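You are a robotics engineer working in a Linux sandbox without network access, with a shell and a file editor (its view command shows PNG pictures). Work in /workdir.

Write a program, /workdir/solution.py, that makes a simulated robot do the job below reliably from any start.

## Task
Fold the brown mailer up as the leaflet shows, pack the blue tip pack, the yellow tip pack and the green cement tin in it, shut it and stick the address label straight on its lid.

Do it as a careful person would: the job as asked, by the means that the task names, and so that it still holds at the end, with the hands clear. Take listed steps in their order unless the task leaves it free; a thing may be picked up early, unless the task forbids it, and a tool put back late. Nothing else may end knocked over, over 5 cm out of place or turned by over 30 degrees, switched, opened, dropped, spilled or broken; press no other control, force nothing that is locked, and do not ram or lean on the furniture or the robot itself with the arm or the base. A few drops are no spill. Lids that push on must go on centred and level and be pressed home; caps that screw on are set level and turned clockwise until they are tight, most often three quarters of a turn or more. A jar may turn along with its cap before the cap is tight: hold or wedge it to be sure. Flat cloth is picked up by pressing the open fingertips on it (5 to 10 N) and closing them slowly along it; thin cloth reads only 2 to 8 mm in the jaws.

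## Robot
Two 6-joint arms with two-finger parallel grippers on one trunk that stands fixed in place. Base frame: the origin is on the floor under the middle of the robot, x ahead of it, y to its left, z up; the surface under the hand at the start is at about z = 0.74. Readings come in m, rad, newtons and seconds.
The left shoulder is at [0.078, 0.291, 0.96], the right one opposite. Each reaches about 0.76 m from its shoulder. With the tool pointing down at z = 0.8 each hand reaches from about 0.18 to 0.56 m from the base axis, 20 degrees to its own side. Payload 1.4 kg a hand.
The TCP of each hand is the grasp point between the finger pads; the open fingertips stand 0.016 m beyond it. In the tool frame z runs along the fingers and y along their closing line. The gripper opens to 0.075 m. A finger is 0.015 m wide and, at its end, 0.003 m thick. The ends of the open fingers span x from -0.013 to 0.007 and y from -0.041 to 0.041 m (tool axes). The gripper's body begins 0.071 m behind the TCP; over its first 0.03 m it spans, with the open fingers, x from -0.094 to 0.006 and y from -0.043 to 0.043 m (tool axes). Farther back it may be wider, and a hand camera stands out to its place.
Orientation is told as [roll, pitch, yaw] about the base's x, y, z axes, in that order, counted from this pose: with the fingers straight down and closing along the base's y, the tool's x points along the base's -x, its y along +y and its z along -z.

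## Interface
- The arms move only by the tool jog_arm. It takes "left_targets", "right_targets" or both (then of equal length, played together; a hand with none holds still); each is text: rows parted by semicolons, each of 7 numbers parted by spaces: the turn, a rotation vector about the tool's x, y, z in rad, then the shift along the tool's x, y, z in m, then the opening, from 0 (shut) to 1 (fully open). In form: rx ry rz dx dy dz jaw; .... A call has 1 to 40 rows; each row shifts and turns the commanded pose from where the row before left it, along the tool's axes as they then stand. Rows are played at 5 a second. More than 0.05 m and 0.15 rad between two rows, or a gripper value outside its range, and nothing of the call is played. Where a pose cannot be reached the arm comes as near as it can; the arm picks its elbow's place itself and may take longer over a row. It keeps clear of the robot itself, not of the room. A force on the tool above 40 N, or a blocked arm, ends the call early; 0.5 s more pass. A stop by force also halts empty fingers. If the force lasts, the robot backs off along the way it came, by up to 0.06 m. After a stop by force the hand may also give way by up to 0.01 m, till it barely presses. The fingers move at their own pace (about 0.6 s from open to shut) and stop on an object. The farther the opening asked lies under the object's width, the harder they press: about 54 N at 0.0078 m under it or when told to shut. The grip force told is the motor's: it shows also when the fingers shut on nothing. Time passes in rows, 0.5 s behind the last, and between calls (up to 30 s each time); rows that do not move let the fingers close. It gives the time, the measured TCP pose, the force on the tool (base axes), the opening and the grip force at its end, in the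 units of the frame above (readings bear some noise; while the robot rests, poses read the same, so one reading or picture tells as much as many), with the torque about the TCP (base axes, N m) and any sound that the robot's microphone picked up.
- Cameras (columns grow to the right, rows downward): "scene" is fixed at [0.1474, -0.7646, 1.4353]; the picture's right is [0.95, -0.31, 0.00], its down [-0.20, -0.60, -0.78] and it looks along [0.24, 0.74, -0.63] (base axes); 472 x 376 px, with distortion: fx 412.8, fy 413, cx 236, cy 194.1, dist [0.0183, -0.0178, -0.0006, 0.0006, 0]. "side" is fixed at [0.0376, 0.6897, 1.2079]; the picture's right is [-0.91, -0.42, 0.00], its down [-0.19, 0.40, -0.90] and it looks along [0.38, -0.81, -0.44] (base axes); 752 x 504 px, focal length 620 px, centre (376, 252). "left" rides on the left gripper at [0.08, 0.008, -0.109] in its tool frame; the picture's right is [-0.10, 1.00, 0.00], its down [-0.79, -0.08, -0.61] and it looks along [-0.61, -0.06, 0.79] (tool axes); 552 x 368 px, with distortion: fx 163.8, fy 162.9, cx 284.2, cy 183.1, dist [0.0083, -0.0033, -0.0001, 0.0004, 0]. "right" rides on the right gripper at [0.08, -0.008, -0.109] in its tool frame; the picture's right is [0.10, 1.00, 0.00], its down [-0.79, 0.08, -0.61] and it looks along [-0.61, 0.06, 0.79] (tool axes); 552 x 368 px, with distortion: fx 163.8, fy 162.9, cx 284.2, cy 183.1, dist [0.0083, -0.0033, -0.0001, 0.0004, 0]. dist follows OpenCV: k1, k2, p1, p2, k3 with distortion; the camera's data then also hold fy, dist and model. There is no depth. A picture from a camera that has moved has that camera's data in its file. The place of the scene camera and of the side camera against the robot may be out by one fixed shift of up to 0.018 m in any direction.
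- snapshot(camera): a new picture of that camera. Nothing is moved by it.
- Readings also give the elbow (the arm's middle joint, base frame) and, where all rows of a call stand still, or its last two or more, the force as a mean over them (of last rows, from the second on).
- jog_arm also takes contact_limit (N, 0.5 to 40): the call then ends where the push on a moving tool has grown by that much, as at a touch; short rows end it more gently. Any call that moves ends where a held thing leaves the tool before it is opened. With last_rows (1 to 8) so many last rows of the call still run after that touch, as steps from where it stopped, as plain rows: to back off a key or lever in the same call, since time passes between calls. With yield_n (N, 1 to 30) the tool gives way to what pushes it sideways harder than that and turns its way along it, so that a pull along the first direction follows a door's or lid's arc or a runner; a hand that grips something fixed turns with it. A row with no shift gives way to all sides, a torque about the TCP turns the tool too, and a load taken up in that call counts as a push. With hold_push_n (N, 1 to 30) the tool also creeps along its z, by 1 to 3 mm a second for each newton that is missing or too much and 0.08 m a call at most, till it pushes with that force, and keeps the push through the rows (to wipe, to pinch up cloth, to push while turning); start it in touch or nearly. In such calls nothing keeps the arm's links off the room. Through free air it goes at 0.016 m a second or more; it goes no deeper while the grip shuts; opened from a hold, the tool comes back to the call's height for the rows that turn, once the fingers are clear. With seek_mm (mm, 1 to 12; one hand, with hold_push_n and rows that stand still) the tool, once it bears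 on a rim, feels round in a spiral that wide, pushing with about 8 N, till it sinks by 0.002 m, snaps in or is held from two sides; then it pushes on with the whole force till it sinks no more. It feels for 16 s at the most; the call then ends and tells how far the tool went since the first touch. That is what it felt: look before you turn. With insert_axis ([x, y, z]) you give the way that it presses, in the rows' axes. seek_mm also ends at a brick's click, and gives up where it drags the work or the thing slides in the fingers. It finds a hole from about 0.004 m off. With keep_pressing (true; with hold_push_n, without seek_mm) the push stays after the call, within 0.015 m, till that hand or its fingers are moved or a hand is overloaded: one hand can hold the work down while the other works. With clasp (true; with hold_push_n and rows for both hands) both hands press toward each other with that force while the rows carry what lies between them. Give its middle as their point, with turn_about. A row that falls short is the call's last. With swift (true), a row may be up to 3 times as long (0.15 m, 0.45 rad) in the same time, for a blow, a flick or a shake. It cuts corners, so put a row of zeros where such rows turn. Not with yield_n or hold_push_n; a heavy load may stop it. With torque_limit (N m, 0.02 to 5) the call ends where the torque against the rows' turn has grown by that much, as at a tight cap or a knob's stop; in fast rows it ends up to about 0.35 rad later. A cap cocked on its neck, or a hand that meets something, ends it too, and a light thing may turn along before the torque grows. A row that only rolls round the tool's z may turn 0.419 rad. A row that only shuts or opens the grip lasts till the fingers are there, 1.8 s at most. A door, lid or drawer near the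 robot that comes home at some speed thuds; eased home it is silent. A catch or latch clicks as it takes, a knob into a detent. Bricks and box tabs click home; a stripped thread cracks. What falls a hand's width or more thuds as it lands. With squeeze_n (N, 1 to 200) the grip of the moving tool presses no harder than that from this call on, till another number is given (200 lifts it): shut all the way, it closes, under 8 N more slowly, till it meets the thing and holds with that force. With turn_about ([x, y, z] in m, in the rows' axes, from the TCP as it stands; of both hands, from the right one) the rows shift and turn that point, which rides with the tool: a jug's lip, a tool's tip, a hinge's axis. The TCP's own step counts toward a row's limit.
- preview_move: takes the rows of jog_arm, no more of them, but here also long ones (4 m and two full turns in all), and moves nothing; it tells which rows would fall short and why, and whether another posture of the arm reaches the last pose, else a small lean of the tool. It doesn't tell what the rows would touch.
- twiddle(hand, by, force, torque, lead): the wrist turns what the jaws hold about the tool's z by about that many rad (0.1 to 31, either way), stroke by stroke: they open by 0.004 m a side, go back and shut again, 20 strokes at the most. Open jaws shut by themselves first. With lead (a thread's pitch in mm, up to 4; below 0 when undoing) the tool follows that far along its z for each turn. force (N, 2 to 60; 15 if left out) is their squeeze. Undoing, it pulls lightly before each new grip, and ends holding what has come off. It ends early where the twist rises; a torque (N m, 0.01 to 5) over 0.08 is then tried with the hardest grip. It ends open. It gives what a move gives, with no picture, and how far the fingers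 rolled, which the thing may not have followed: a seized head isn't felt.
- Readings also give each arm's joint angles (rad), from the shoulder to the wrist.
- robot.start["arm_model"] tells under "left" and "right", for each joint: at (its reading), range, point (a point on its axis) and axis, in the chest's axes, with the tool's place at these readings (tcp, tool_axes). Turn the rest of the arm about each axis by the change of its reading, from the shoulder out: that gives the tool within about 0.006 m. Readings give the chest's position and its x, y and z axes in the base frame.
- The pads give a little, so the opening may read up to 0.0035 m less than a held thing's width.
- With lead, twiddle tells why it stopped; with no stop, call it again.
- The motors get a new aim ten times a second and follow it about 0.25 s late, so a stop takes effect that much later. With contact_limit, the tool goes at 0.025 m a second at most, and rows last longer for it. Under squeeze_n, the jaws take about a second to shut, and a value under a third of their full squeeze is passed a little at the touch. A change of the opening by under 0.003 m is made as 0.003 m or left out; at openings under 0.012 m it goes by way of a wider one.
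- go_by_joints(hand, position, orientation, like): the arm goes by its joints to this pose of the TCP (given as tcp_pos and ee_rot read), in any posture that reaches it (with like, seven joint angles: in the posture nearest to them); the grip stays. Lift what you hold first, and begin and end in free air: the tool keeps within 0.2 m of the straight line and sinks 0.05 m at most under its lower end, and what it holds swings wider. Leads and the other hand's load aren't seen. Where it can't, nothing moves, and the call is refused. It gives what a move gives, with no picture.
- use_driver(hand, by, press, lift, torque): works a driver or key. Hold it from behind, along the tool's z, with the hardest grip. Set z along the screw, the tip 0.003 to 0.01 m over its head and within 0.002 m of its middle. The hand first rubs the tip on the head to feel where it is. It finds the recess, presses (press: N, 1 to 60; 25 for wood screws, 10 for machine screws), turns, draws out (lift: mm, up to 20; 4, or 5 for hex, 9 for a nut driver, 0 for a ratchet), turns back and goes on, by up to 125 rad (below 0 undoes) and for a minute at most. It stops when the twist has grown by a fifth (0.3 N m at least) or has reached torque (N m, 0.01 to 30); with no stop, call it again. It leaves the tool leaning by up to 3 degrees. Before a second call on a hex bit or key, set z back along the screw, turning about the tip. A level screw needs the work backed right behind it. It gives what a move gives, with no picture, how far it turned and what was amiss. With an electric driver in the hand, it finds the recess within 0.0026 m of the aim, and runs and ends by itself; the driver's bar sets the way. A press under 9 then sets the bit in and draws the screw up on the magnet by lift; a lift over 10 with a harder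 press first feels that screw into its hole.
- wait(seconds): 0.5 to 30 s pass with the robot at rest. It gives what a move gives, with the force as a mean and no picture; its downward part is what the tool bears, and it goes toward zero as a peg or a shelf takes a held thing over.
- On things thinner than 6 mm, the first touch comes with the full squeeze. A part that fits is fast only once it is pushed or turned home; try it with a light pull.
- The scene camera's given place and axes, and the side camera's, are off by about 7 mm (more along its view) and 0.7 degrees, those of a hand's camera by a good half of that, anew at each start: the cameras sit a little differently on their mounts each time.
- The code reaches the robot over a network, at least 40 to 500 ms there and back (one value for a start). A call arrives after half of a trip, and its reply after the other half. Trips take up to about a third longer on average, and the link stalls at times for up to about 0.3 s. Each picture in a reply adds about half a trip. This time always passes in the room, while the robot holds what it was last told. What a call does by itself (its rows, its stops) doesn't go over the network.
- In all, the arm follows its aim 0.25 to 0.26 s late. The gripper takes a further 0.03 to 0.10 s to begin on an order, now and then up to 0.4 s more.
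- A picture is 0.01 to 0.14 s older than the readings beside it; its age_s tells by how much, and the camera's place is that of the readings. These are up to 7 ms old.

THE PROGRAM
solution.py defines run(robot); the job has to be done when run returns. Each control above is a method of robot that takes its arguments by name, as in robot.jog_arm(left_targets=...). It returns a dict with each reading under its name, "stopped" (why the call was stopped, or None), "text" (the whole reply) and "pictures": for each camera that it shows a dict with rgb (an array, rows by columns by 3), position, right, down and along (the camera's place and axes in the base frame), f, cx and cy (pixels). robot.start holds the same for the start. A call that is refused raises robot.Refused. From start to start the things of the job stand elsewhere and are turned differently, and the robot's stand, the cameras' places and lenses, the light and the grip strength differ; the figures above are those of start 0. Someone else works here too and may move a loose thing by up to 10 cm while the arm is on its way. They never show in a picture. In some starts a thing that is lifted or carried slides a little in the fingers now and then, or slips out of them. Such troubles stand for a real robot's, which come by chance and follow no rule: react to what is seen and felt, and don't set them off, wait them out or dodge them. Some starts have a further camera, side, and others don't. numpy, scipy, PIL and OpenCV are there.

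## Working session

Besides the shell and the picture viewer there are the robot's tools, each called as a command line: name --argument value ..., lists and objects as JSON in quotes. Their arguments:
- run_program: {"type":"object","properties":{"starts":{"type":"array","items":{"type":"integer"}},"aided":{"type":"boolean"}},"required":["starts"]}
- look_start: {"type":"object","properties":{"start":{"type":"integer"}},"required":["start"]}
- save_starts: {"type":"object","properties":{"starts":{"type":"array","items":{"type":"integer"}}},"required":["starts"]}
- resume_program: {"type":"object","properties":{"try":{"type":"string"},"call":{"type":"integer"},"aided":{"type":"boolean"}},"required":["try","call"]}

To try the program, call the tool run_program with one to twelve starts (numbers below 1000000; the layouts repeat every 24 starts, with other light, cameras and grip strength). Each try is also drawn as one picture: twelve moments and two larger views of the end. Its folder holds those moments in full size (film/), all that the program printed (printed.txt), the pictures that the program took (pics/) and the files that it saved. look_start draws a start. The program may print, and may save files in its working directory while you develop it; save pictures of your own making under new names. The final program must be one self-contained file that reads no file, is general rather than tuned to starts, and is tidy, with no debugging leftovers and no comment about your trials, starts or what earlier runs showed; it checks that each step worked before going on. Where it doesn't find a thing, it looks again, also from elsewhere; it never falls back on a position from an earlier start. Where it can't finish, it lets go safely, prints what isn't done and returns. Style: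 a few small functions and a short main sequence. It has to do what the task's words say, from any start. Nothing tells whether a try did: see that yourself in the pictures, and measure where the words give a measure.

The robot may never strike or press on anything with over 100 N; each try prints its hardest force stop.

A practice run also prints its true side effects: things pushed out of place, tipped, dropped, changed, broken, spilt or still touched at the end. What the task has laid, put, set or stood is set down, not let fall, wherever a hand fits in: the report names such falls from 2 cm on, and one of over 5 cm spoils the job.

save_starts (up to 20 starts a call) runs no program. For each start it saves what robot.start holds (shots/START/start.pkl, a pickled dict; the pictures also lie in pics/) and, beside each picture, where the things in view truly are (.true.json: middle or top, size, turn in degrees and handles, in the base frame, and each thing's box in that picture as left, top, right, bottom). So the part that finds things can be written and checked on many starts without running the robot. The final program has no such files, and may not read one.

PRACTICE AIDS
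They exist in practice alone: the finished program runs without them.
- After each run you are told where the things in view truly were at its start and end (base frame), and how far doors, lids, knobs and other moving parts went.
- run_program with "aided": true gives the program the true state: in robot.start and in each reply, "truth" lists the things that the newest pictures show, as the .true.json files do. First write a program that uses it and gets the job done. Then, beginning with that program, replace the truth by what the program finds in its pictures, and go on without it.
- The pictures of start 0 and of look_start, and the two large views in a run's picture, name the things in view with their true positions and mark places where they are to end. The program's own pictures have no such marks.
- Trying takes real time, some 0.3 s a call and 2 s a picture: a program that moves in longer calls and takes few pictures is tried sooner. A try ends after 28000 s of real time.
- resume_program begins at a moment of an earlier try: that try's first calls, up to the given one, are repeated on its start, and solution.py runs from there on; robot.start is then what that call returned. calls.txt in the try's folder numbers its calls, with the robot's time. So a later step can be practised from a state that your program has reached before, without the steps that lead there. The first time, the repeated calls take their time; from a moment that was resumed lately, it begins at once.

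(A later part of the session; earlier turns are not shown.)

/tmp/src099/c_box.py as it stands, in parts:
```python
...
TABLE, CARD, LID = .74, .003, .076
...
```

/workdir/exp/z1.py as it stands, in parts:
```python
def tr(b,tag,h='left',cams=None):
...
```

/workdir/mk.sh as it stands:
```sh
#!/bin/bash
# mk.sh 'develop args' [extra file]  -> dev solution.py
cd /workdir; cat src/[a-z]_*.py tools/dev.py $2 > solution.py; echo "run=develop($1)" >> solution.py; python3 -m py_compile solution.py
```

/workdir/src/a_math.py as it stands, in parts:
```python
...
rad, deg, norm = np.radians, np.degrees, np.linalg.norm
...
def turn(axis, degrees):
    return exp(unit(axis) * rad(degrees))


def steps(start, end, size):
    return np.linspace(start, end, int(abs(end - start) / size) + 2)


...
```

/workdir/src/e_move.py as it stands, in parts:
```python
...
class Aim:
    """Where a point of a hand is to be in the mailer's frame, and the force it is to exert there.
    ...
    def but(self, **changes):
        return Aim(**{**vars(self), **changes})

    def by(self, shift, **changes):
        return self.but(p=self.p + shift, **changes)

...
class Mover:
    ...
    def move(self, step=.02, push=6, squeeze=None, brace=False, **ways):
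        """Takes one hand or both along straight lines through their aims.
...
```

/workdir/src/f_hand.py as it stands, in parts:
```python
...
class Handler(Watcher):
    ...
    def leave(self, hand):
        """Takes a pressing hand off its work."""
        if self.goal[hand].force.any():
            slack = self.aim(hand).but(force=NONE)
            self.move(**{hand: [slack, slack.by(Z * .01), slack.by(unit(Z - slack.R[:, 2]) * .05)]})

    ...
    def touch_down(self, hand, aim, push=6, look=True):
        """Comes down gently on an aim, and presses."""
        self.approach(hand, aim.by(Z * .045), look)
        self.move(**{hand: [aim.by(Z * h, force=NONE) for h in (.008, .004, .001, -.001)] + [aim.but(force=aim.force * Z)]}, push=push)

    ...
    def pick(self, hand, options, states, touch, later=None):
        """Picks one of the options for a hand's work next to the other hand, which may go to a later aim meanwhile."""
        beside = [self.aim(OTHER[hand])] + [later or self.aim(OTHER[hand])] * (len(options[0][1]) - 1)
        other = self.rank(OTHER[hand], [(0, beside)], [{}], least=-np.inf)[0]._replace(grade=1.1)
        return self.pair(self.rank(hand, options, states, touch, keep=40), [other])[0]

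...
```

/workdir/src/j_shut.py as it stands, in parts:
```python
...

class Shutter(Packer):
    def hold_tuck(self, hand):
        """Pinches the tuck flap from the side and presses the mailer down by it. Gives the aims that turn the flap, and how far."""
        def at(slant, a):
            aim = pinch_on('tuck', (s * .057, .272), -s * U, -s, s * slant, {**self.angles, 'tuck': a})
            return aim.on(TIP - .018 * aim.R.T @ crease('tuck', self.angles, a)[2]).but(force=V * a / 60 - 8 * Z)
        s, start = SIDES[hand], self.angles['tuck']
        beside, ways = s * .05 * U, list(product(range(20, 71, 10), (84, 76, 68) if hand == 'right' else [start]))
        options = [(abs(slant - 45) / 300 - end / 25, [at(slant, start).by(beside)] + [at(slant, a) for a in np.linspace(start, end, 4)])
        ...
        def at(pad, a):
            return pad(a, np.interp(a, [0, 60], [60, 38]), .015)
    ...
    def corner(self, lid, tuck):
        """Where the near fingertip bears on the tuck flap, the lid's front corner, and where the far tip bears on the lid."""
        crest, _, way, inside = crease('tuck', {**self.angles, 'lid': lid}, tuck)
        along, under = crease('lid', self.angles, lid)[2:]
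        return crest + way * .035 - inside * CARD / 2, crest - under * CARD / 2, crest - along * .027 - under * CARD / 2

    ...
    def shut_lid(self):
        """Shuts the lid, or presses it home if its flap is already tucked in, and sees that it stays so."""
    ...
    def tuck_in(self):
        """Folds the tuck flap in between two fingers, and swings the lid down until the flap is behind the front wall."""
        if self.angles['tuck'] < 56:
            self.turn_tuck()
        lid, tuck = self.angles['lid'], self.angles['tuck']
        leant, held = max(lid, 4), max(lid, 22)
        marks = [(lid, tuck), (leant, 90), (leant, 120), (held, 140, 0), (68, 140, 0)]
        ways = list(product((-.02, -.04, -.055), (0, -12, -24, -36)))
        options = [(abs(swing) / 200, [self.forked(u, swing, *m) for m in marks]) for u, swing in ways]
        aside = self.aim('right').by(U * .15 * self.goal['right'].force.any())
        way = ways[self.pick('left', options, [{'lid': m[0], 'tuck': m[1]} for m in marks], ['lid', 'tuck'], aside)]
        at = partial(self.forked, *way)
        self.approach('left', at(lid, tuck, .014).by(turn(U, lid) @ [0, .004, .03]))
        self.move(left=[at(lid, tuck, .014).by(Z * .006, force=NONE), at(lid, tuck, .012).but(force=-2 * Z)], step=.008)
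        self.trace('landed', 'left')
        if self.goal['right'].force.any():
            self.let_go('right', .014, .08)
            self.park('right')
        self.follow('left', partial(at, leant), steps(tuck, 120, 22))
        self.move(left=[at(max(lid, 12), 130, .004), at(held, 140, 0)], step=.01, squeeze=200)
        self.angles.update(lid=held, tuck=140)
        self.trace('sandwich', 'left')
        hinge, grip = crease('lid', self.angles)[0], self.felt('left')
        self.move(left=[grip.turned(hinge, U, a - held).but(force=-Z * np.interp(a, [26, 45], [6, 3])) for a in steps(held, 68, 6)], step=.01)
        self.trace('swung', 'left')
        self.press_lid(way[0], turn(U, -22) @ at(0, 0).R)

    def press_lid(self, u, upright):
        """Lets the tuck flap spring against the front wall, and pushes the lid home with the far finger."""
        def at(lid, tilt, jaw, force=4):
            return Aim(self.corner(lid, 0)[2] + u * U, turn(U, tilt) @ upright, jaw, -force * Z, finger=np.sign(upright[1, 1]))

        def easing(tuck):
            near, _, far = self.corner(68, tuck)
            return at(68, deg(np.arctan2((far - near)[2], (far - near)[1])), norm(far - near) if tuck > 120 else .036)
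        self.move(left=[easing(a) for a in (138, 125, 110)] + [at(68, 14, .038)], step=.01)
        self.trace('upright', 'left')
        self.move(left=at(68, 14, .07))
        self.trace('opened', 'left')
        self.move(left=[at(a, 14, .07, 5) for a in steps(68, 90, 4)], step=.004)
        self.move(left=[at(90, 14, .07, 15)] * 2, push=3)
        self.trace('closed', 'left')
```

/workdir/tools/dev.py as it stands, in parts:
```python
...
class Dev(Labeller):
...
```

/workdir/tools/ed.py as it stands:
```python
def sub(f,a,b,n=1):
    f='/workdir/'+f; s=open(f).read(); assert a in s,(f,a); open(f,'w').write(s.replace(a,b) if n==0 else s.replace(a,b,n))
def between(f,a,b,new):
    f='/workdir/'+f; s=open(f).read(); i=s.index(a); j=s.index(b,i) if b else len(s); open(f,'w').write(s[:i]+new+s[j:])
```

resume_program --try "131_start84" --call 656 --aided true

```text
start 84: the program ran to its end; ended at 1201 s after 56 calls; force stops 0; side effects: none; picture: runs/133_start84/film.png
truly, at the start (base frame, m): brown mailer middle [0.434, -0.084, 0.741], turned -81.0 degrees; blue tip pack middle [0.406, 0.234, 0.749], turned 107.0 degrees; brown mailer inside top [0.438, -0.083, 0.743], turned -81.0 degrees; yellow tip pack middle [0.589, 0.239, 0.749], turned 104.0 degrees; green cement tin middle [0.497, 0.234, 0.748], turned -135.0 degrees; address label middle [0.57, -0.384, 0.815], turned -115.0 degrees; brown mailer front wall middle [0.342, -0.098, 0.741], turned to -0.0 degrees (shut 90.0, open 0.0); brown mailer right front ear middle [0.362, -0.217, 0.741], turned to -0.0 degrees (shut 90.0, open 0.0); brown mailer right outer wall middle [0.455, -0.217, 0.741], turned to -0.0 degrees (shut 90.0, open 0.0); brown mailer left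 front ear middle [0.324, 0.021, 0.741], turned to -0.0 degrees (shut 90.0, open 0.0); brown mailer right wall top middle [0.461, -0.256, 0.741], turned to 0.0 degrees (shut 90.0, open 0.0); brown mailer right inner wall middle [0.467, -0.295, 0.741], turned to 0.0 degrees (shut 90.0, open 0.0); brown mailer left outer wall middle [0.412, 0.05, 0.741], turned to -0.0 degrees (shut 90.0, open 0.0); brown mailer back wall middle [0.526, -0.069, 0.741], turned to -0.0 degrees (shut 90.0, open 0.0); brown mailer right back ear middle [0.543, -0.188, 0.741], turned to 0.0 degrees (shut 90.0, open 0.0); brown mailer left wall top middle [0.406, 0.089, 0.741], turned to 0.0 degrees (shut 90.0, open 0.0)
truly, at the end (base frame, m): brown mailer middle [0.429, -0.008, 0.741], turned -86.0 degrees; blue tip pack middle [0.428, -0.039, 0.752], turned -176.0 degrees; brown mailer inside top [0.433, -0.007, 0.743], turned -86.0 degrees; green cement tin middle [0.42, 0.027, 0.751], turned -132.0 degrees; address label middle [0.432, -0.033, 0.82], turned -85.0 degrees; brown mailer lid middle [0.429, -0.008, 0.818], turned to 85.0 degrees (shut 90.0, open 0.0); brown mailer left wall top middle [0.422, 0.087, 0.814], turned to 91.5 degrees (shut 90.0, open 0.0); brown mailer tuck flap middle [0.375, -0.011, 0.789], turned to 94.3 degrees (shut 90.0, open 0.0); brown mailer left lid wing middle [0.422, 0.08, 0.791], turned to 89.1 degrees (shut 90.0, open 0.0); brown mailer front wall middle [0.372, -0.012, 0.778], turned to 89.3 degrees (shut 90.0, open 0.0); brown mailer left front ear middle [0.39, 0.085, 0.777], turned to 89.5 degrees (shut 90.0, open 0.0); brown mailer left inner wall middle [0.422, 0.084, 0.778], turned to 87.9 degrees (shut 90.0, open 0.0); brown mailer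 left outer wall middle [0.422, 0.091, 0.778], turned to 89.6 degrees (shut 90.0, open 0.0); brown mailer left back ear middle [0.452, 0.089, 0.776], turned to 89.5 degrees (shut 90.0, open 0.0); brown mailer back wall middle [0.484, -0.004, 0.778], turned to 91.0 degrees (shut 90.0, open 0.0); brown mailer right wall top middle [0.436, -0.103, 0.815], turned to 89.7 degrees (shut 90.0, open 0.0)
truly, parts that move: brown mailer front wall turns from 90 (shut) to 0 (open) degrees: -0 at the start, -0 to 139.1 on the way, 89.3 at the end; brown mailer right front ear turns from 90 (shut) to 0 (open) degrees: -0 at the start, -8.8 to 156.5 on the way, 89.5 at the end; brown mailer right outer wall turns from 90 (shut) to 0 (open) degrees: -0 at the start, -0 to 90.4 on the way, 89.6 at the end; brown mailer left front ear turns from 90 (shut) to 0 (open) degrees: -0 at the start, -7.3 to 157.5 on the way, 89.5 at the end; brown mailer right wall top turns from 90 (shut) to 0 (open) degrees: 0 at the start, -3.5 to 92.2 on the way, 89.7 at the end; brown mailer right inner wall turns from 90 (shut) to 0 (open) degrees: 0 at the start, 0 to 139.3 on the way, 89.7 at the end; brown mailer left outer wall turns from 90 (shut) to 0 (open) degrees: -0 at the start, -0 to 90.4 on the way, 89.6 at the end; brown mailer back wall turns from 90 (shut) to 0 (open) degrees: -0 at the start, -0.1 to 91.1 on the way, 91 at the end
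```

```bash
cd /workdir; cat runs/133_start84/log.txt | cut -c1-220; ls runs/133_start84/peek
```

```text
  start 658 l [-312 -85 230] d[2 1 0] F[0 0 0] w40.5 [429 -8 741] -86 t0 FR89.4 lw89.0 rw91.2 lt91.5 rt89.7 btp[31 -3 11] ytp[-2 -6 29] gct[-36 -7 10] al[25 2 84]
  pair 1 0 0.34 [92 140 17 185] 0.57 [229 123 182 254] [267]
  above 661 l [-46 -18 121] d[-1 2 0] F[0 0 0] w30.3 [429 -8 741] -86 t0 LI79.9 TU98.4 FR89.3 BA91.0 lw89.0 lt91.5 btp[31 -3 11] ytp[-2 -6 29] gct[-36 -7 10] al[25 2 84]
  h8 664 l [-46 -19 88] d[-1 1 4] F[1 0 -2] w30.3 [429 -8 741] -86 t0 LI81.3 TU97.4 FR89.3 BA91.0 lw89.1 lt91.5 btp[31 -3 11] ytp[-2 -6 29] gct[-36 -7 11] al[25 2 83]
  h0 667 l [-47 -19 80] d[-2 1 5] F[1 0 -2] w30.3 [429 -8 741] -86 t0 LI87.9 TU91.8 FR89.3 BA91.0 lw89.1 lt91.5 btp[31 -3 11] ytp[-2 -6 29] gct[-36 -7 11] al[25 1 77]
  F6 670 l [-46 -20 74] d[-1 0 -2] F[0 0 -6] w30.3 [429 -8 741] -86 t0 LI91.5 TU88.2 FR89.3 BA91.0 lw89.2 lt91.5 btp[31 -3 11] ytp[-2 -6 29] gct[-36 -7 11] al[25 1 73]
  F 673 l [-47 -18 74] d[-2 2 -2] F[0 0 -15] w30.3 [429 -8 741] -86 t0 LI91.5 TU88.2 FR89.3 BA91.0 lw89.2 lt91.5 btp[31 -3 11] ytp[-2 -6 29] gct[-36 -7 11] al[25 1 73]
  F0 676 l [-46 -20 76] d[-1 0 0] F[0 0 0] w30.3 [429 -8 741] -86 t0 LI91.2 TU88.5 FR89.3 BA91.0 lw89.2 lt91.5 btp[31 -3 11] ytp[-2 -6 29] gct[-36 -7 11] al[25 1 73]
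  up10 679 l [-46 -20 85] d[-1 0 -1] F[0 0 0] w30.3 [429 -8 741] -86 t0 LI84.1 TU95.1 FR89.3 BA91.0 lw89.1 lt91.5 btp[31 -3 11] ytp[-2 -6 29] gct[-36 -7 10] al[25 1 80]
  up40 682 l [-45 -20 113] d[0 0 -3] F[0 0 1] w30.3 [429 -8 741] -86 t0 LI84.1 TU95.1 FR89.3 BA91.0 lw89.1 lt91.5 btp[31 -3 11] ytp[-2 -6 29] gct[-36 -7 10] al[25 1 80]
  wait 685 l [-45 -20 113] d[0 0 -3] F[0 0 1] w30.3 [429 -8 741] -86 t0 LI84.1 TU95.1 FR89.3 BA91.0 lw89.1 lt91.5 btp[31 -3 11] ytp[-2 -6 29] gct[-36 -7 10] al[25 1 80]
  pair 9 0 0.73 [100 77 5 271] 0.57 [229 123 182 254] [234]
  above 688 l [-46 -41 119] d[-1 -1 -2] F[0 0 0] w30.3 [429 -8 741] -86 t0 LI84.1 TU95.1 FR89.3 BA91.0 lw89.1 lt91.5 btp[31 -3 11] ytp[-2 -6 29] gct[-36 -7 10] al[25 1 80]
  h8 691 l [-45 -41 85] d[0 -1 1] F[0 0 0] w30.6 [429 -8 741] -86 t0 LI84.5 TU94.8 FR89.3 BA91.0 lw89.1 lt91.5 btp[31 -3 11] ytp[-2 -6 29] gct[-36 -7 11] al[25 1 80]
  h0 694 l [-45 -41 78] d[0 -1 3] F[0 0 -1] w30.6 [429 -8 741] -86 t0 LI88.5 TU91.2 FR89.3 BA91.0 lw89.2 lt91.5 btp[31 -3 11] ytp[-2 -6 29] gct[-36 -7 11] al[25 1 76]
  F6 697 l [-45 -41 74] d[0 -1 -2] F[0 0 -5] w30.6 [429 -8 741] -86 t0 LI90.7 TU89.0 FR89.3 BA91.0 lw89.2 lt91.5 btp[31 -3 11] ytp[-2 -6 29] gct[-36 -7 11] al[25 1 74]
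  F 700 l [-43 -40 72] d[2 0 -4] F[0 0 -20] w30.3 [429 -8 741] -86 t0 LI91.5 TU88.2 FR89.3 BA91.0 lw89.2 lt91.5 btp[31 -3 11] ytp[-2 -6 29] gct[-36 -7 11] al[25 1 73]
  F0 703 l [-46 -41 75] d[-1 -1 -1] F[0 0 0] w30.3 [429 -8 741] -86 t0 LI90.8 TU88.9 FR89.3 BA91.0 lw89.2 lt91.5 btp[31 -3 11] ytp[-2 -6 29] gct[-36 -7 11] al[25 1 74]
  up10 706 l [-46 -41 85] d[-1 -1 -1] F[0 0 0] w30.3 [429 -8 741] -86 t0 LI85.0 TU94.3 FR89.3 BA91.0 lw89.1 lt91.5 btp[31 -3 11] ytp[-2 -6 29] gct[-36 -7 10] al[25 1 79]
  up40 709 l [-45 -41 114] d[0 -1 -2] F[0 0 1] w30.3 [429 -8 741] -86 t0 LI85.0 TU94.3 FR89.3 BA91.0 lw89.1 lt91.5 btp[31 -3 11] ytp[-2 -6 29] gct[-36 -7 10] al[25 1 79]
  wait 712 l [-45 -41 114] d[0 -1 -2] F[0 0 1] w30.3 [429 -8 741] -86 t0 LI85.0 TU94.3 FR89.3 BA91.0 lw89.1 lt91.5 btp[31 -3 11] ytp[-2 -6 29] gct[-36 -7 10] al[25 1 79]
STOP 712
657_start.png
660_above.png
663_h8.png
666_h0.png
669_F6.png
672_F.png
675_F0.png
678_up10.png
681_up40.png
684_wait.png
687_above.png
690_h8.png
693_h0.png
696_F6.png
699_F.png
702_F0.png
705_up10.png
708_up40.png
711_wait.png
```

```bash
cd /workdir; cat > /tmp/e.py <<'EOF'
from ed import *
f='src/j_shut.py'
sub(f,"class Shutter(Packer):","""TUCKED = 125    # Bent any farther, the tuck flap no longer springs against the front wall hard enough to keep the lid down.


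class Shutter(Packer):""")
sub(f,"(leant, 120), (held, 140, 0), (68, 140, 0)]","(leant, 112), (held, TUCKED, 0), (68, TUCKED, 0)]")
sub(f,"steps(tuck, 120, 22))","steps(tuck, 112, 22))")
sub(f,"[at(max(lid, 12), 130, .004), at(held, 140, 0)]","[at(max(lid, 12), 118, .004), at(held, TUCKED, 0)]")
sub(f,"update(lid=held, tuck=140)","update(lid=held, tuck=TUCKED)")
sub(f,"for a in (138, 125, 110)]","for a in (TUCKED, 110)]")
EOF
PYTHONPATH=tools python3 /tmp/e.py; cat >> exp/z1.py <<'EOF'
def y(b):
    b.stage=18; b.shut_lid(); tr(b,'shut')
    for spot,F in ((-.045,-.02),15),((.03,.035),15),((-.045,-.04),22):
        stands=b.stands('left',[(0,spot)],height=LID)
        aim=stands[b.pick('left',stands,[{'lid':90}],['lid'])][1][0]
        b.touch_down('left',aim.but(force=-F*Z),look=False); b.leave('left'); tr(b,'after')
Dev.y=y
EOF
./mk.sh "source='131',stage=17,todo='b.y()',peek=1" exp/z1.py
```

```text
(no output)
```

resume_program --try "131_start84" --call 541 --aided true

```text
start 84: the program ran to its end; ended at 1054 s after 69 calls; force stops 0; side effects: none; picture: runs/134_start84/film.png
truly, at the start (base frame, m): brown mailer middle [0.434, -0.084, 0.741], turned -81.0 degrees; blue tip pack middle [0.406, 0.234, 0.749], turned 107.0 degrees; brown mailer inside top [0.438, -0.083, 0.743], turned -81.0 degrees; yellow tip pack middle [0.589, 0.239, 0.749], turned 104.0 degrees; green cement tin middle [0.497, 0.234, 0.748], turned -135.0 degrees; address label middle [0.57, -0.384, 0.815], turned -115.0 degrees; brown mailer front wall middle [0.342, -0.098, 0.741], turned to -0.0 degrees (shut 90.0, open 0.0); brown mailer right front ear middle [0.362, -0.217, 0.741], turned to -0.0 degrees (shut 90.0, open 0.0); brown mailer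 right outer wall middle [0.455, -0.217, 0.741], turned to -0.0 degrees (shut 90.0, open 0.0); brown mailer left front ear middle [0.324, 0.021, 0.741], turned to -0.0 degrees (shut 90.0, open 0.0); brown mailer right wall top middle [0.461, -0.256, 0.741], turned to 0.0 degrees (shut 90.0, open 0.0); brown mailer right inner wall middle [0.467, -0.295, 0.741], turned to 0.0 degrees (shut 90.0, open 0.0); brown mailer left outer wall middle [0.412, 0.05, 0.741], turned to -0.0 degrees (shut 90.0, open 0.0); brown mailer back wall middle [0.526, -0.069, 0.741], turned to -0.0 degrees (shut 90.0, open 0.0); brown mailer right back ear middle [0.543, -0.188, 0.741], turned to 0.0 degrees (shut 90.0, open 0.0); brown mailer left wall top middle [0.406, 0.089, 0.741], turned to 0.0 degrees (shut 90.0, open 0.0)
truly, at the end (base frame, m): brown mailer middle [0.408, -0.022, 0.741], turned -88.0 degrees; address label middle [0.57, -0.384, 0.815], turned -115.0 degrees; brown mailer lid middle [0.408, -0.022, 0.812], turned to 91.4 degrees (shut 90.0, open 0.0); brown mailer left wall top middle [0.404, 0.074, 0.814], turned to 91.5 degrees (shut 90.0, open 0.0); brown mailer front wall middle [0.351, -0.024, 0.778], turned to 89.3 degrees (shut 90.0, open 0.0); brown mailer tuck flap middle [0.354, -0.024, 0.777], turned to 88.2 degrees (shut 90.0, open 0.0); brown mailer left lid wing middle [0.406, 0.065, 0.785], turned to 90.3 degrees (shut 90.0, open 0.0); brown mailer left inner wall middle [0.404, 0.07, 0.778], turned to 87.9 degrees (shut 90.0, open 0.0); brown mailer left outer wall middle [0.404, 0.077, 0.778], turned to 89.6 degrees (shut 90.0, open 0.0); brown mailer back wall middle [0.464, -0.019, 0.778], turned to 91.0 degrees (shut 90.0, open 0.0); brown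 mailer right wall top middle [0.412, -0.117, 0.815], turned to 89.7 degrees (shut 90.0, open 0.0); brown mailer right lid wing middle [0.413, -0.108, 0.785], turned to 91.2 degrees (shut 90.0, open 0.0); brown mailer right inner wall middle [0.412, -0.113, 0.779], turned to 89.7 degrees (shut 90.0, open 0.0); brown mailer right outer wall middle [0.412, -0.12, 0.778], turned to 89.6 degrees (shut 90.0, open 0.0); label feeder middle [0.594, -0.395, 0.777], turned -115.0 degrees; white dye bottle middle [0.385, -0.63, 0.782], turned -90.0 degrees
truly, parts that move: brown mailer front wall turns from 90 (shut) to 0 (open) degrees: -0 at the start, -0 to 139.1 on the way, 89.3 at the end; brown mailer right front ear turns from 90 (shut) to 0 (open) degrees: -0 at the start, -8.8 to 156.5 on the way, 89.5 at the end; brown mailer right outer wall turns from 90 (shut) to 0 (open) degrees: -0 at the start, -0 to 90.4 on the way, 89.6 at the end; brown mailer left front ear turns from 90 (shut) to 0 (open) degrees: -0 at the start, -7.3 to 157.5 on the way, 89.5 at the end; brown mailer right wall top turns from 90 (shut) to 0 (open) degrees: 0 at the start, -3.5 to 92.2 on the way, 89.7 at the end; brown mailer right inner wall turns from 90 (shut) to 0 (open) degrees: 0 at the start, 0 to 139.3 on the way, 89.7 at the end; brown mailer left outer wall turns from 90 (shut) to 0 (open) degrees: -0 at the start, -0 to 90.4 on the way, 89.6 at the end; brown mailer back wall turns from 90 (shut) to 0 (open) degrees: -0 at the start, -0.1 to 91.1 on the way, 91 at the end
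```

```bash
cd /workdir; cat runs/134_start84/log.txt | cut -c1-200 | tail -n +6
```

```text
  follow 165 l [-38 44 139] d[1 -1 0] F[0 1 0] w30.0 | [410 -20 742] -90 tilt0 lw167 rw91
  over 559 l [-38 44 139] d[1 -1 0] F[0 1 0] w30.0 | [410 -20 742] -90 tilt0 lw167 rw91
  look 564 lrs q0.94 n356 [396 -16] -90.1 err[1 -1] -0.1 lw90(90)
  turned 565 r [53 42 189] d[-4 -6 1] F[-1 4 -8] w2.1 | [407 -22 743] -88 tilt1 lw90 LI3 rw91 TU73
  look 569 lrs q0.95 n322 [394 -18] -88.1 err[2 -1] -0.1 TILT 1 LI1(2) TU73(73)
  pair 8 0 0.49 [80 20 5 277] 0.22 [121 106 -6 120] [59]
  look 571 l q0.92 n142 [392 -17] -88.2 err[0 0] -0.2 
  landed 572 l [-53 24 198] d[2 0 3] F[0 1 -3] w39.0 | [407 -22 742] -88 tilt0 lw90 rw91 TU74
  follow 112 l [-54 15 166] d[1 -3 -4] F[0 1 -5] w42.9 | [407 -22 741] -88 tilt0 lw90 LI7 rw91 TU117
  sandwich 579 l [-53 -3 151] d[2 0 2] F[0 1 -6] w31.2 | [407 -22 741] -88 tilt0 lw90 LI20 rw91 TU124
  swung 581 l [-52 -42 75] d[1 -2 -9] F[0 1 0] w31.2 | [407 -22 741] -88 tilt0 lw90 LI71 rw91 TU122
  upright 583 l [-54 -21 99] d[1 -3 -9] F[0 0 -1] w37.2 | [412 -22 741] -89 tilt0 lw90 LI75 rw91 TU102
  opened 585 l [-56 -21 97] d[-1 -3 -11] F[0 -1 -1] w70.2 | [409 -22 741] -88 tilt0 lw90 LI75 rw91 TU102
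  closed 588 l [-55 -27 73] d[0 -2 -5] F[0 0 -14] w70.5 | [408 -22 741] -88 tilt0 lw90 LI91 rw91 TU88
  look 593 lsS q0.97 n395 [393 -19] -87.6 err[1 -1] 0.5 LI91(91) TU89(88)
  shut 595 l [-56 -32 125] d[0 0 -2] F[0 0 0] w70.2 [408 -22 741] -88 t0 LI91.4 TU88.3 FR89.3 BA91.0 lw90.3 rw91.2 lt91.6 rt89.7 btp[31 -3 11] ytp[-2 -6 29] gct[-35 -7 10] al[367 149 74]
  pair 1 0 0.36 [92 124 17 200] 0.57 [229 123 173 256] [256]
  after 600 l [-46 -16 125] d[0 -1 0] F[0 0 -1] w30.0 [408 -22 741] -88 t0 LI91.4 TU88.3 FR89.3 BA91.0 lw90.3 rw91.2 lt91.6 rt89.7 btp[31 -3 11] ytp[-2 -6 29] gct[-35 -7 11] al[367 149 74]
  pair 7 0 0.52 [96 111 11 241] 0.57 [229 123 173 256] [149]
  after 605 l [35 22 121] d[2 -2 -4] F[0 0 0] w30.0 [408 -22 741] -88 t0 LI91.4 TU88.3 FR89.3 BA91.0 rw91.2 lt91.6 rt89.7 btp[31 -3 11] ytp[-2 -6 29] gct[-35 -7 10] al[367 149 74]
  pair 9 0 0.74 [100 61 5 288] 0.57 [229 123 173 256] [222]
  after 610 l [-40 -47 124] d[3 -2 -1] F[0 1 0] w30.0 [408 -22 741] -88 t0 LI91.4 TU88.2 FR89.3 BA91.0 lw90.3 rw91.2 lt91.5 rt89.7 btp[31 -3 11] ytp[-2 -6 29] gct[-35 -7 10] al[367 149 74]
STOP 610
```

```bash
cd /workdir; cat >> exp/z1.py <<'EOF'
def press_lid(self, u, upright):
    def at(lid, tilt, jaw, force=4):
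        return Aim(self.corner(lid, 0)[2] + u * U, turn(U, tilt) @ upright, jaw, -force * Z, finger=np.sign(upright[1, 1]))
    def easing(tuck):
        near, _, far = self.corner(68, tuck)
        return at(68, deg(np.arctan2((far - near)[2], (far - near)[1])), norm(far - near) if tuck > 120 else .036)
    self.move(left=[easing(a) for a in (TUCKED, 110)] + [at(68, 14, .038)], step=.01)
    self.move(left=at(68, 14, .07)); tr(self,'opened')
    for a in 74,78,82,86,88:
        self.move(left=[at(a-6,14,.07,0),at(a,14,.07,1)],step=.004); tr(self,'at%d'%a)
        self.move(left=at(a,14,.07,0).by(Z*.02),step=.006); tr(self,'free')
    self.move(left=[at(a, 14, .07, 5) for a in steps(80, 90, 4)], step=.004)
    self.move(left=[at(90, 14, .07, 15)] * 2, push=3)
Dev.press_lid=press_lid
EOF
./mk.sh "source='131',stage=17,peek=1,fine=(20,)" exp/z1.py
```

```text
(no output)
```

resume_program --try "131_start84" --call 541 --aided true

```text
start 84: the program ran to its end; ended at 1192 s after 152 calls; force stops 0; side effects: none; picture: runs/135_start84/film.png
truly, at the start (base frame, m): brown mailer middle [0.434, -0.084, 0.741], turned -81.0 degrees; blue tip pack middle [0.406, 0.234, 0.749], turned 107.0 degrees; brown mailer inside top [0.438, -0.083, 0.743], turned -81.0 degrees; yellow tip pack middle [0.589, 0.239, 0.749], turned 104.0 degrees; green cement tin middle [0.497, 0.234, 0.748], turned -135.0 degrees; address label middle [0.57, -0.384, 0.815], turned -115.0 degrees; brown mailer front wall middle [0.342, -0.098, 0.741], turned to -0.0 degrees (shut 90.0, open 0.0); brown mailer right front ear middle [0.362, -0.217, 0.741], turned to -0.0 degrees (shut 90.0, open 0.0); brown mailer right outer wall middle [0.455, -0.217,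 0.741], turned to -0.0 degrees (shut 90.0, open 0.0); brown mailer left front ear middle [0.324, 0.021, 0.741], turned to -0.0 degrees (shut 90.0, open 0.0); brown mailer right wall top middle [0.461, -0.256, 0.741], turned to 0.0 degrees (shut 90.0, open 0.0); brown mailer right inner wall middle [0.467, -0.295, 0.741], turned to 0.0 degrees (shut 90.0, open 0.0); brown mailer left outer wall middle [0.412, 0.05, 0.741], turned to -0.0 degrees (shut 90.0, open 0.0); brown mailer back wall middle [0.526, -0.069, 0.741], turned to -0.0 degrees (shut 90.0, open 0.0); brown mailer right back ear middle [0.543, -0.188, 0.741], turned to 0.0 degrees (shut 90.0, open 0.0); brown mailer left wall top middle [0.406, 0.089, 0.741], turned to 0.0 degrees (shut 90.0, open 0.0)
truly, at the end (base frame, m): brown mailer middle [0.428, -0.005, 0.741], turned -87.0 degrees; address label middle [0.429, -0.031, 0.815], turned -87.0 degrees; brown mailer left wall top middle [0.422, 0.09, 0.814], turned to 91.5 degrees (shut 90.0, open 0.0); brown mailer right wall top middle [0.433, -0.1, 0.815], turned to 89.7 degrees (shut 90.0, open 0.0); brown mailer right front ear middle [0.401, -0.102, 0.777], turned to 89.5 degrees (shut 90.0, open 0.0); brown mailer left outer wall middle [0.422, 0.093, 0.778], turned to 89.6 degrees (shut 90.0, open 0.0); brown mailer right outer wall middle [0.433, -0.103, 0.778], turned to 89.6 degrees (shut 90.0, open 0.0); brown mailer left inner wall middle [0.423, 0.086, 0.778], turned to 87.9 degrees (shut 90.0, open 0.0); brown mailer right lid wing middle [0.434, -0.091, 0.785], turned to 91.1 degrees (shut 90.0, open 0.0); brown mailer right inner wall middle [0.433, -0.096, 0.779], turned to 89.7 degrees (shut 90.0, open 0.0); brown mailer lid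 middle [0.428, -0.005, 0.812], turned to 91.4 degrees (shut 90.0, open 0.0); brown mailer front wall middle [0.371, -0.008, 0.778], turned to 89.3 degrees (shut 90.0, open 0.0); brown mailer tuck flap middle [0.374, -0.008, 0.777], turned to 88.2 degrees (shut 90.0, open 0.0); label feeder middle [0.594, -0.395, 0.777], turned -115.0 degrees; white dye bottle middle [0.385, -0.63, 0.782], turned -90.0 degrees; brown mailer back wall middle [0.484, -0.002, 0.778], turned to 91.0 degrees (shut 90.0, open 0.0)
truly, parts that move: brown mailer front wall turns from 90 (shut) to 0 (open) degrees: -0 at the start, -0 to 89.5 on the way, 89.3 at the end; brown mailer right front ear turns from 90 (shut) to 0 (open) degrees: -0 at the start, -0 to 89.5 on the way, 89.5 at the end; brown mailer right outer wall turns from 90 (shut) to 0 (open) degrees: -0 at the start, -0 to 89.6 on the way, 89.6 at the end; brown mailer left front ear turns from 90 (shut) to 0 (open) degrees: -0 at the start, -0 to 89.5 on the way, 89.5 at the end; brown mailer right wall top turns from 90 (shut) to 0 (open) degrees: 0 at the start, 0 to 89.9 on the way, 89.7 at the end; brown mailer right inner wall turns from 90 (shut) to 0 (open) degrees: 0 at the start, 0 to 89.7 on the way, 89.7 at the end; brown mailer left outer wall turns from 90 (shut) to 0 (open) degrees: -0 at the start, -0 to 89.6 on the way, 89.6 at the end; brown mailer back wall turns from 90 (shut) to 0 (open) degrees: -0 at the start, -0 to 91.1 on the way, 91 at the end
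```

```bash
cd /workdir; cat runs/135_start84/log.txt | cut -c1-130 | tail -n +12
```

```text
  pair 8 0 0.49 [80 21 5 276] 0.22 [121 106 -7 120] [60]
  look 567 l q0.79 n143 [395 -17] -88.2 err[3 0] -0.1 
  landed 568 l [-53 23 199] d[2 -1 3] F[0 1 -4] w41.1 
  astray 569 r [104 -38 213] d[-2 -3 1] F[3 -3 2] w14.1 
  anchor 570 right [0 0 -3] 1.0
  follow 112 l [-54 13 168] d[1 -5 -2] F[0 1 -5] w44.1 
  sandwich 574 l [-53 -6 148] d[2 -3 -1] F[0 1 -5] w31.8 
  swung 575 l [-53 -40 73] d[1 -1 -7] F[0 0 -1] w29.7 
  opened 579 l [-54 -21 98] d[1 -3 -10] F[0 -1 -1] w70.2 [405 -22 741] -86 t0 LI72.6 TU102.9 FR89.2 BA91.0 lw88.9 rw91.2 lt91.6 rt
  at74 582 l [-55 -23 98] d[0 -2 -2] F[0 0 -1] w70.2 [405 -22 741] -86 t0 LI72.9 TU102.8 FR89.2 BA91.0 lw88.9 rw91.2 lt91.6 rt89.8
  free 585 l [-55 -22 118] d[0 -1 -2] F[0 0 0] w70.2 [405 -22 741] -86 t0 LI72.9 TU102.8 FR89.2 BA91.0 lw88.9 rw91.2 lt91.6 rt89.8
  at78 588 l [-54 -23 96] d[1 -1 2] F[0 1 -2] w70.2 [405 -22 741] -86 t0 LI74.1 TU102.1 FR89.2 BA91.0 lw88.9 rw91.2 lt91.6 rt89.8 
  free 591 l [-54 -23 113] d[1 0 -1] F[0 0 0] w70.2 [405 -22 741] -86 t0 LI74.1 TU102.1 FR89.2 BA91.0 lw88.9 rw91.2 lt91.6 rt89.8 
  at82 594 l [-54 -24 92] d[1 0 3] F[0 1 -2] w70.2 [405 -22 741] -86 t0 LI78.0 TU99.7 FR89.2 BA91.0 lw89.0 rw91.2 lt91.6 rt89.8 bt
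  free 597 l [-53 -24 108] d[2 0 -1] F[0 1 -1] w70.2 [405 -22 741] -86 t0 LI78.0 TU99.7 FR89.2 BA91.0 lw89.0 rw91.2 lt91.6 rt89.8 
  at86 600 l [-52 -26 87] d[3 -1 4] F[0 1 -3] w70.2 [405 -22 741] -86 t0 LI81.3 TU97.4 FR89.3 BA91.0 lw89.1 rw91.2 lt91.6 rt89.8 b
  free 603 l [-55 -25 102] d[0 -1 -1] F[0 0 0] w70.2 [405 -22 741] -86 t0 LI81.3 TU97.4 FR89.3 BA91.0 lw89.1 rw91.2 lt91.6 rt89.8 
  at88 606 l [-52 -26 83] d[3 -2 2] F[0 1 -3] w70.2 [405 -22 741] -86 t0 LI84.6 TU94.7 FR89.3 BA91.0 lw89.1 rw91.2 lt91.6 btp[31 -
  free 609 l [-53 -26 98] d[2 -1 -2] F[0 0 0] w70.2 [405 -22 741] -86 t0 LI84.6 TU94.7 FR89.3 BA91.0 lw89.1 rw91.2 lt91.6 rt89.8 b
  look 615 lsS q0.98 n393 [391 -19] -86.4 err[1 -1] -0.4 LI91(91) TU89(88)
== 19 present_lid call 615 t 1049.8
  found al 0.91 [557 -381] -116 err [2 -2] -0.5
  pair 0 0 0.32 [57 164 86 128] 0.32 [57 164 86 128] [99]
  lift 1 25
  pair 80 51 0.69 [102 177 3 201] 0.49 [96 173 4 170] [29]
  look 621 l q0.92 n111 [390 -19] -86.6 err[0 -1] -0.6 
  look 624 r q0.96 n49 [388 -17] -86.4 err[-2 1] -0.4 
  look 632 lrs q0.98 n264 [411 -3] -86.8 err[1 -1] 0.3 
== 20 stick_label call 632 t 1077.8
  found al 0.92 [557 -381] -115 err [2 -2] 0.0
  pair 0 0 0.31 [57 164 107 127] 0.31 [57 164 107 127] [99]
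  lift 1 25
  found al 0.84 [556 -381] -116 err [1 -2] -0.8
  snap 643 lifted r [358 74 83] d[0 0 1] F[1 1 -1] w12.6 | [571 -384 821] -115 tilt0
  snap 645 held r [366 86 83] d[1 0 1] F[0 0 0] w0.3 | [572 -385 823] -115 tilt0
  snap 647 up r [377 107 181] d[0 0 -2] F[0 0 0] w0.3 | [585 -389 893] -116 tilt39
  look 651 lsS q1.00 n372 [413 -4] -86.7 err[2 -2] 0.4 
  pair 4 34 0.70 [7 39 9 266] 0.21 [94 210 5 150] [13]
  look 653 r q0.88 n77 [412 -6] -86.9 err[2 -4] 0.1 
  pair 81 0 0.68 [187 193 98 216] 0.77 [91 106 14 267] [22]
  slip [-1.88 -2.81 -1.35] 1276.4568
  look 659 l q0.89 n44 [410 -5] -86.6 err[-1 -3] 0.5 
  snap 661 laid r [20 -38 91] d[0 1 5] F[0 1 -1] w0.3 | [434 -31 825] -87 tilt3
  snap 665 free r [24 -82 82] d[2 0 -3] F[0 -1 1] w12.3 | [430 -31 815] -87 tilt2
  astray 669 l [16 55 131] d[15 20 -1] F[-3 -2 1] w40.2 | [429 -5 741] -87 tilt0 
  anchor 671 left [6 -5 2] 1.4
== 21 press_label call 672 t 1154.5
  look 674 l q0.75 n128 [414 -1] -86.2 err[0 0] 0.8 
== 22 shut_lid call 677 t 1170.6
  pair 1 0 0.34 [92 145 16 180] 0.57 [229 123 186 254] [272]
  look 679 l q0.84 n122 [414 -1] -86.6 err[1 -1] 0.4 
  look 684 lsS q0.86 n403 [414 -1] -86.6 err[1 -1] 0.4 
== 23 check_label call 684 t 1178.8
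  pair 0 0 0.25 [182 169 79 200] 0.57 [229 123 185 254] [156]
  look 688 lsS q0.85 n385 [413 -2] -86.8 err[1 -1] 0.2 
  label [26.4 -0.4 -0.4] 2765.88
DONE 1190.5
```

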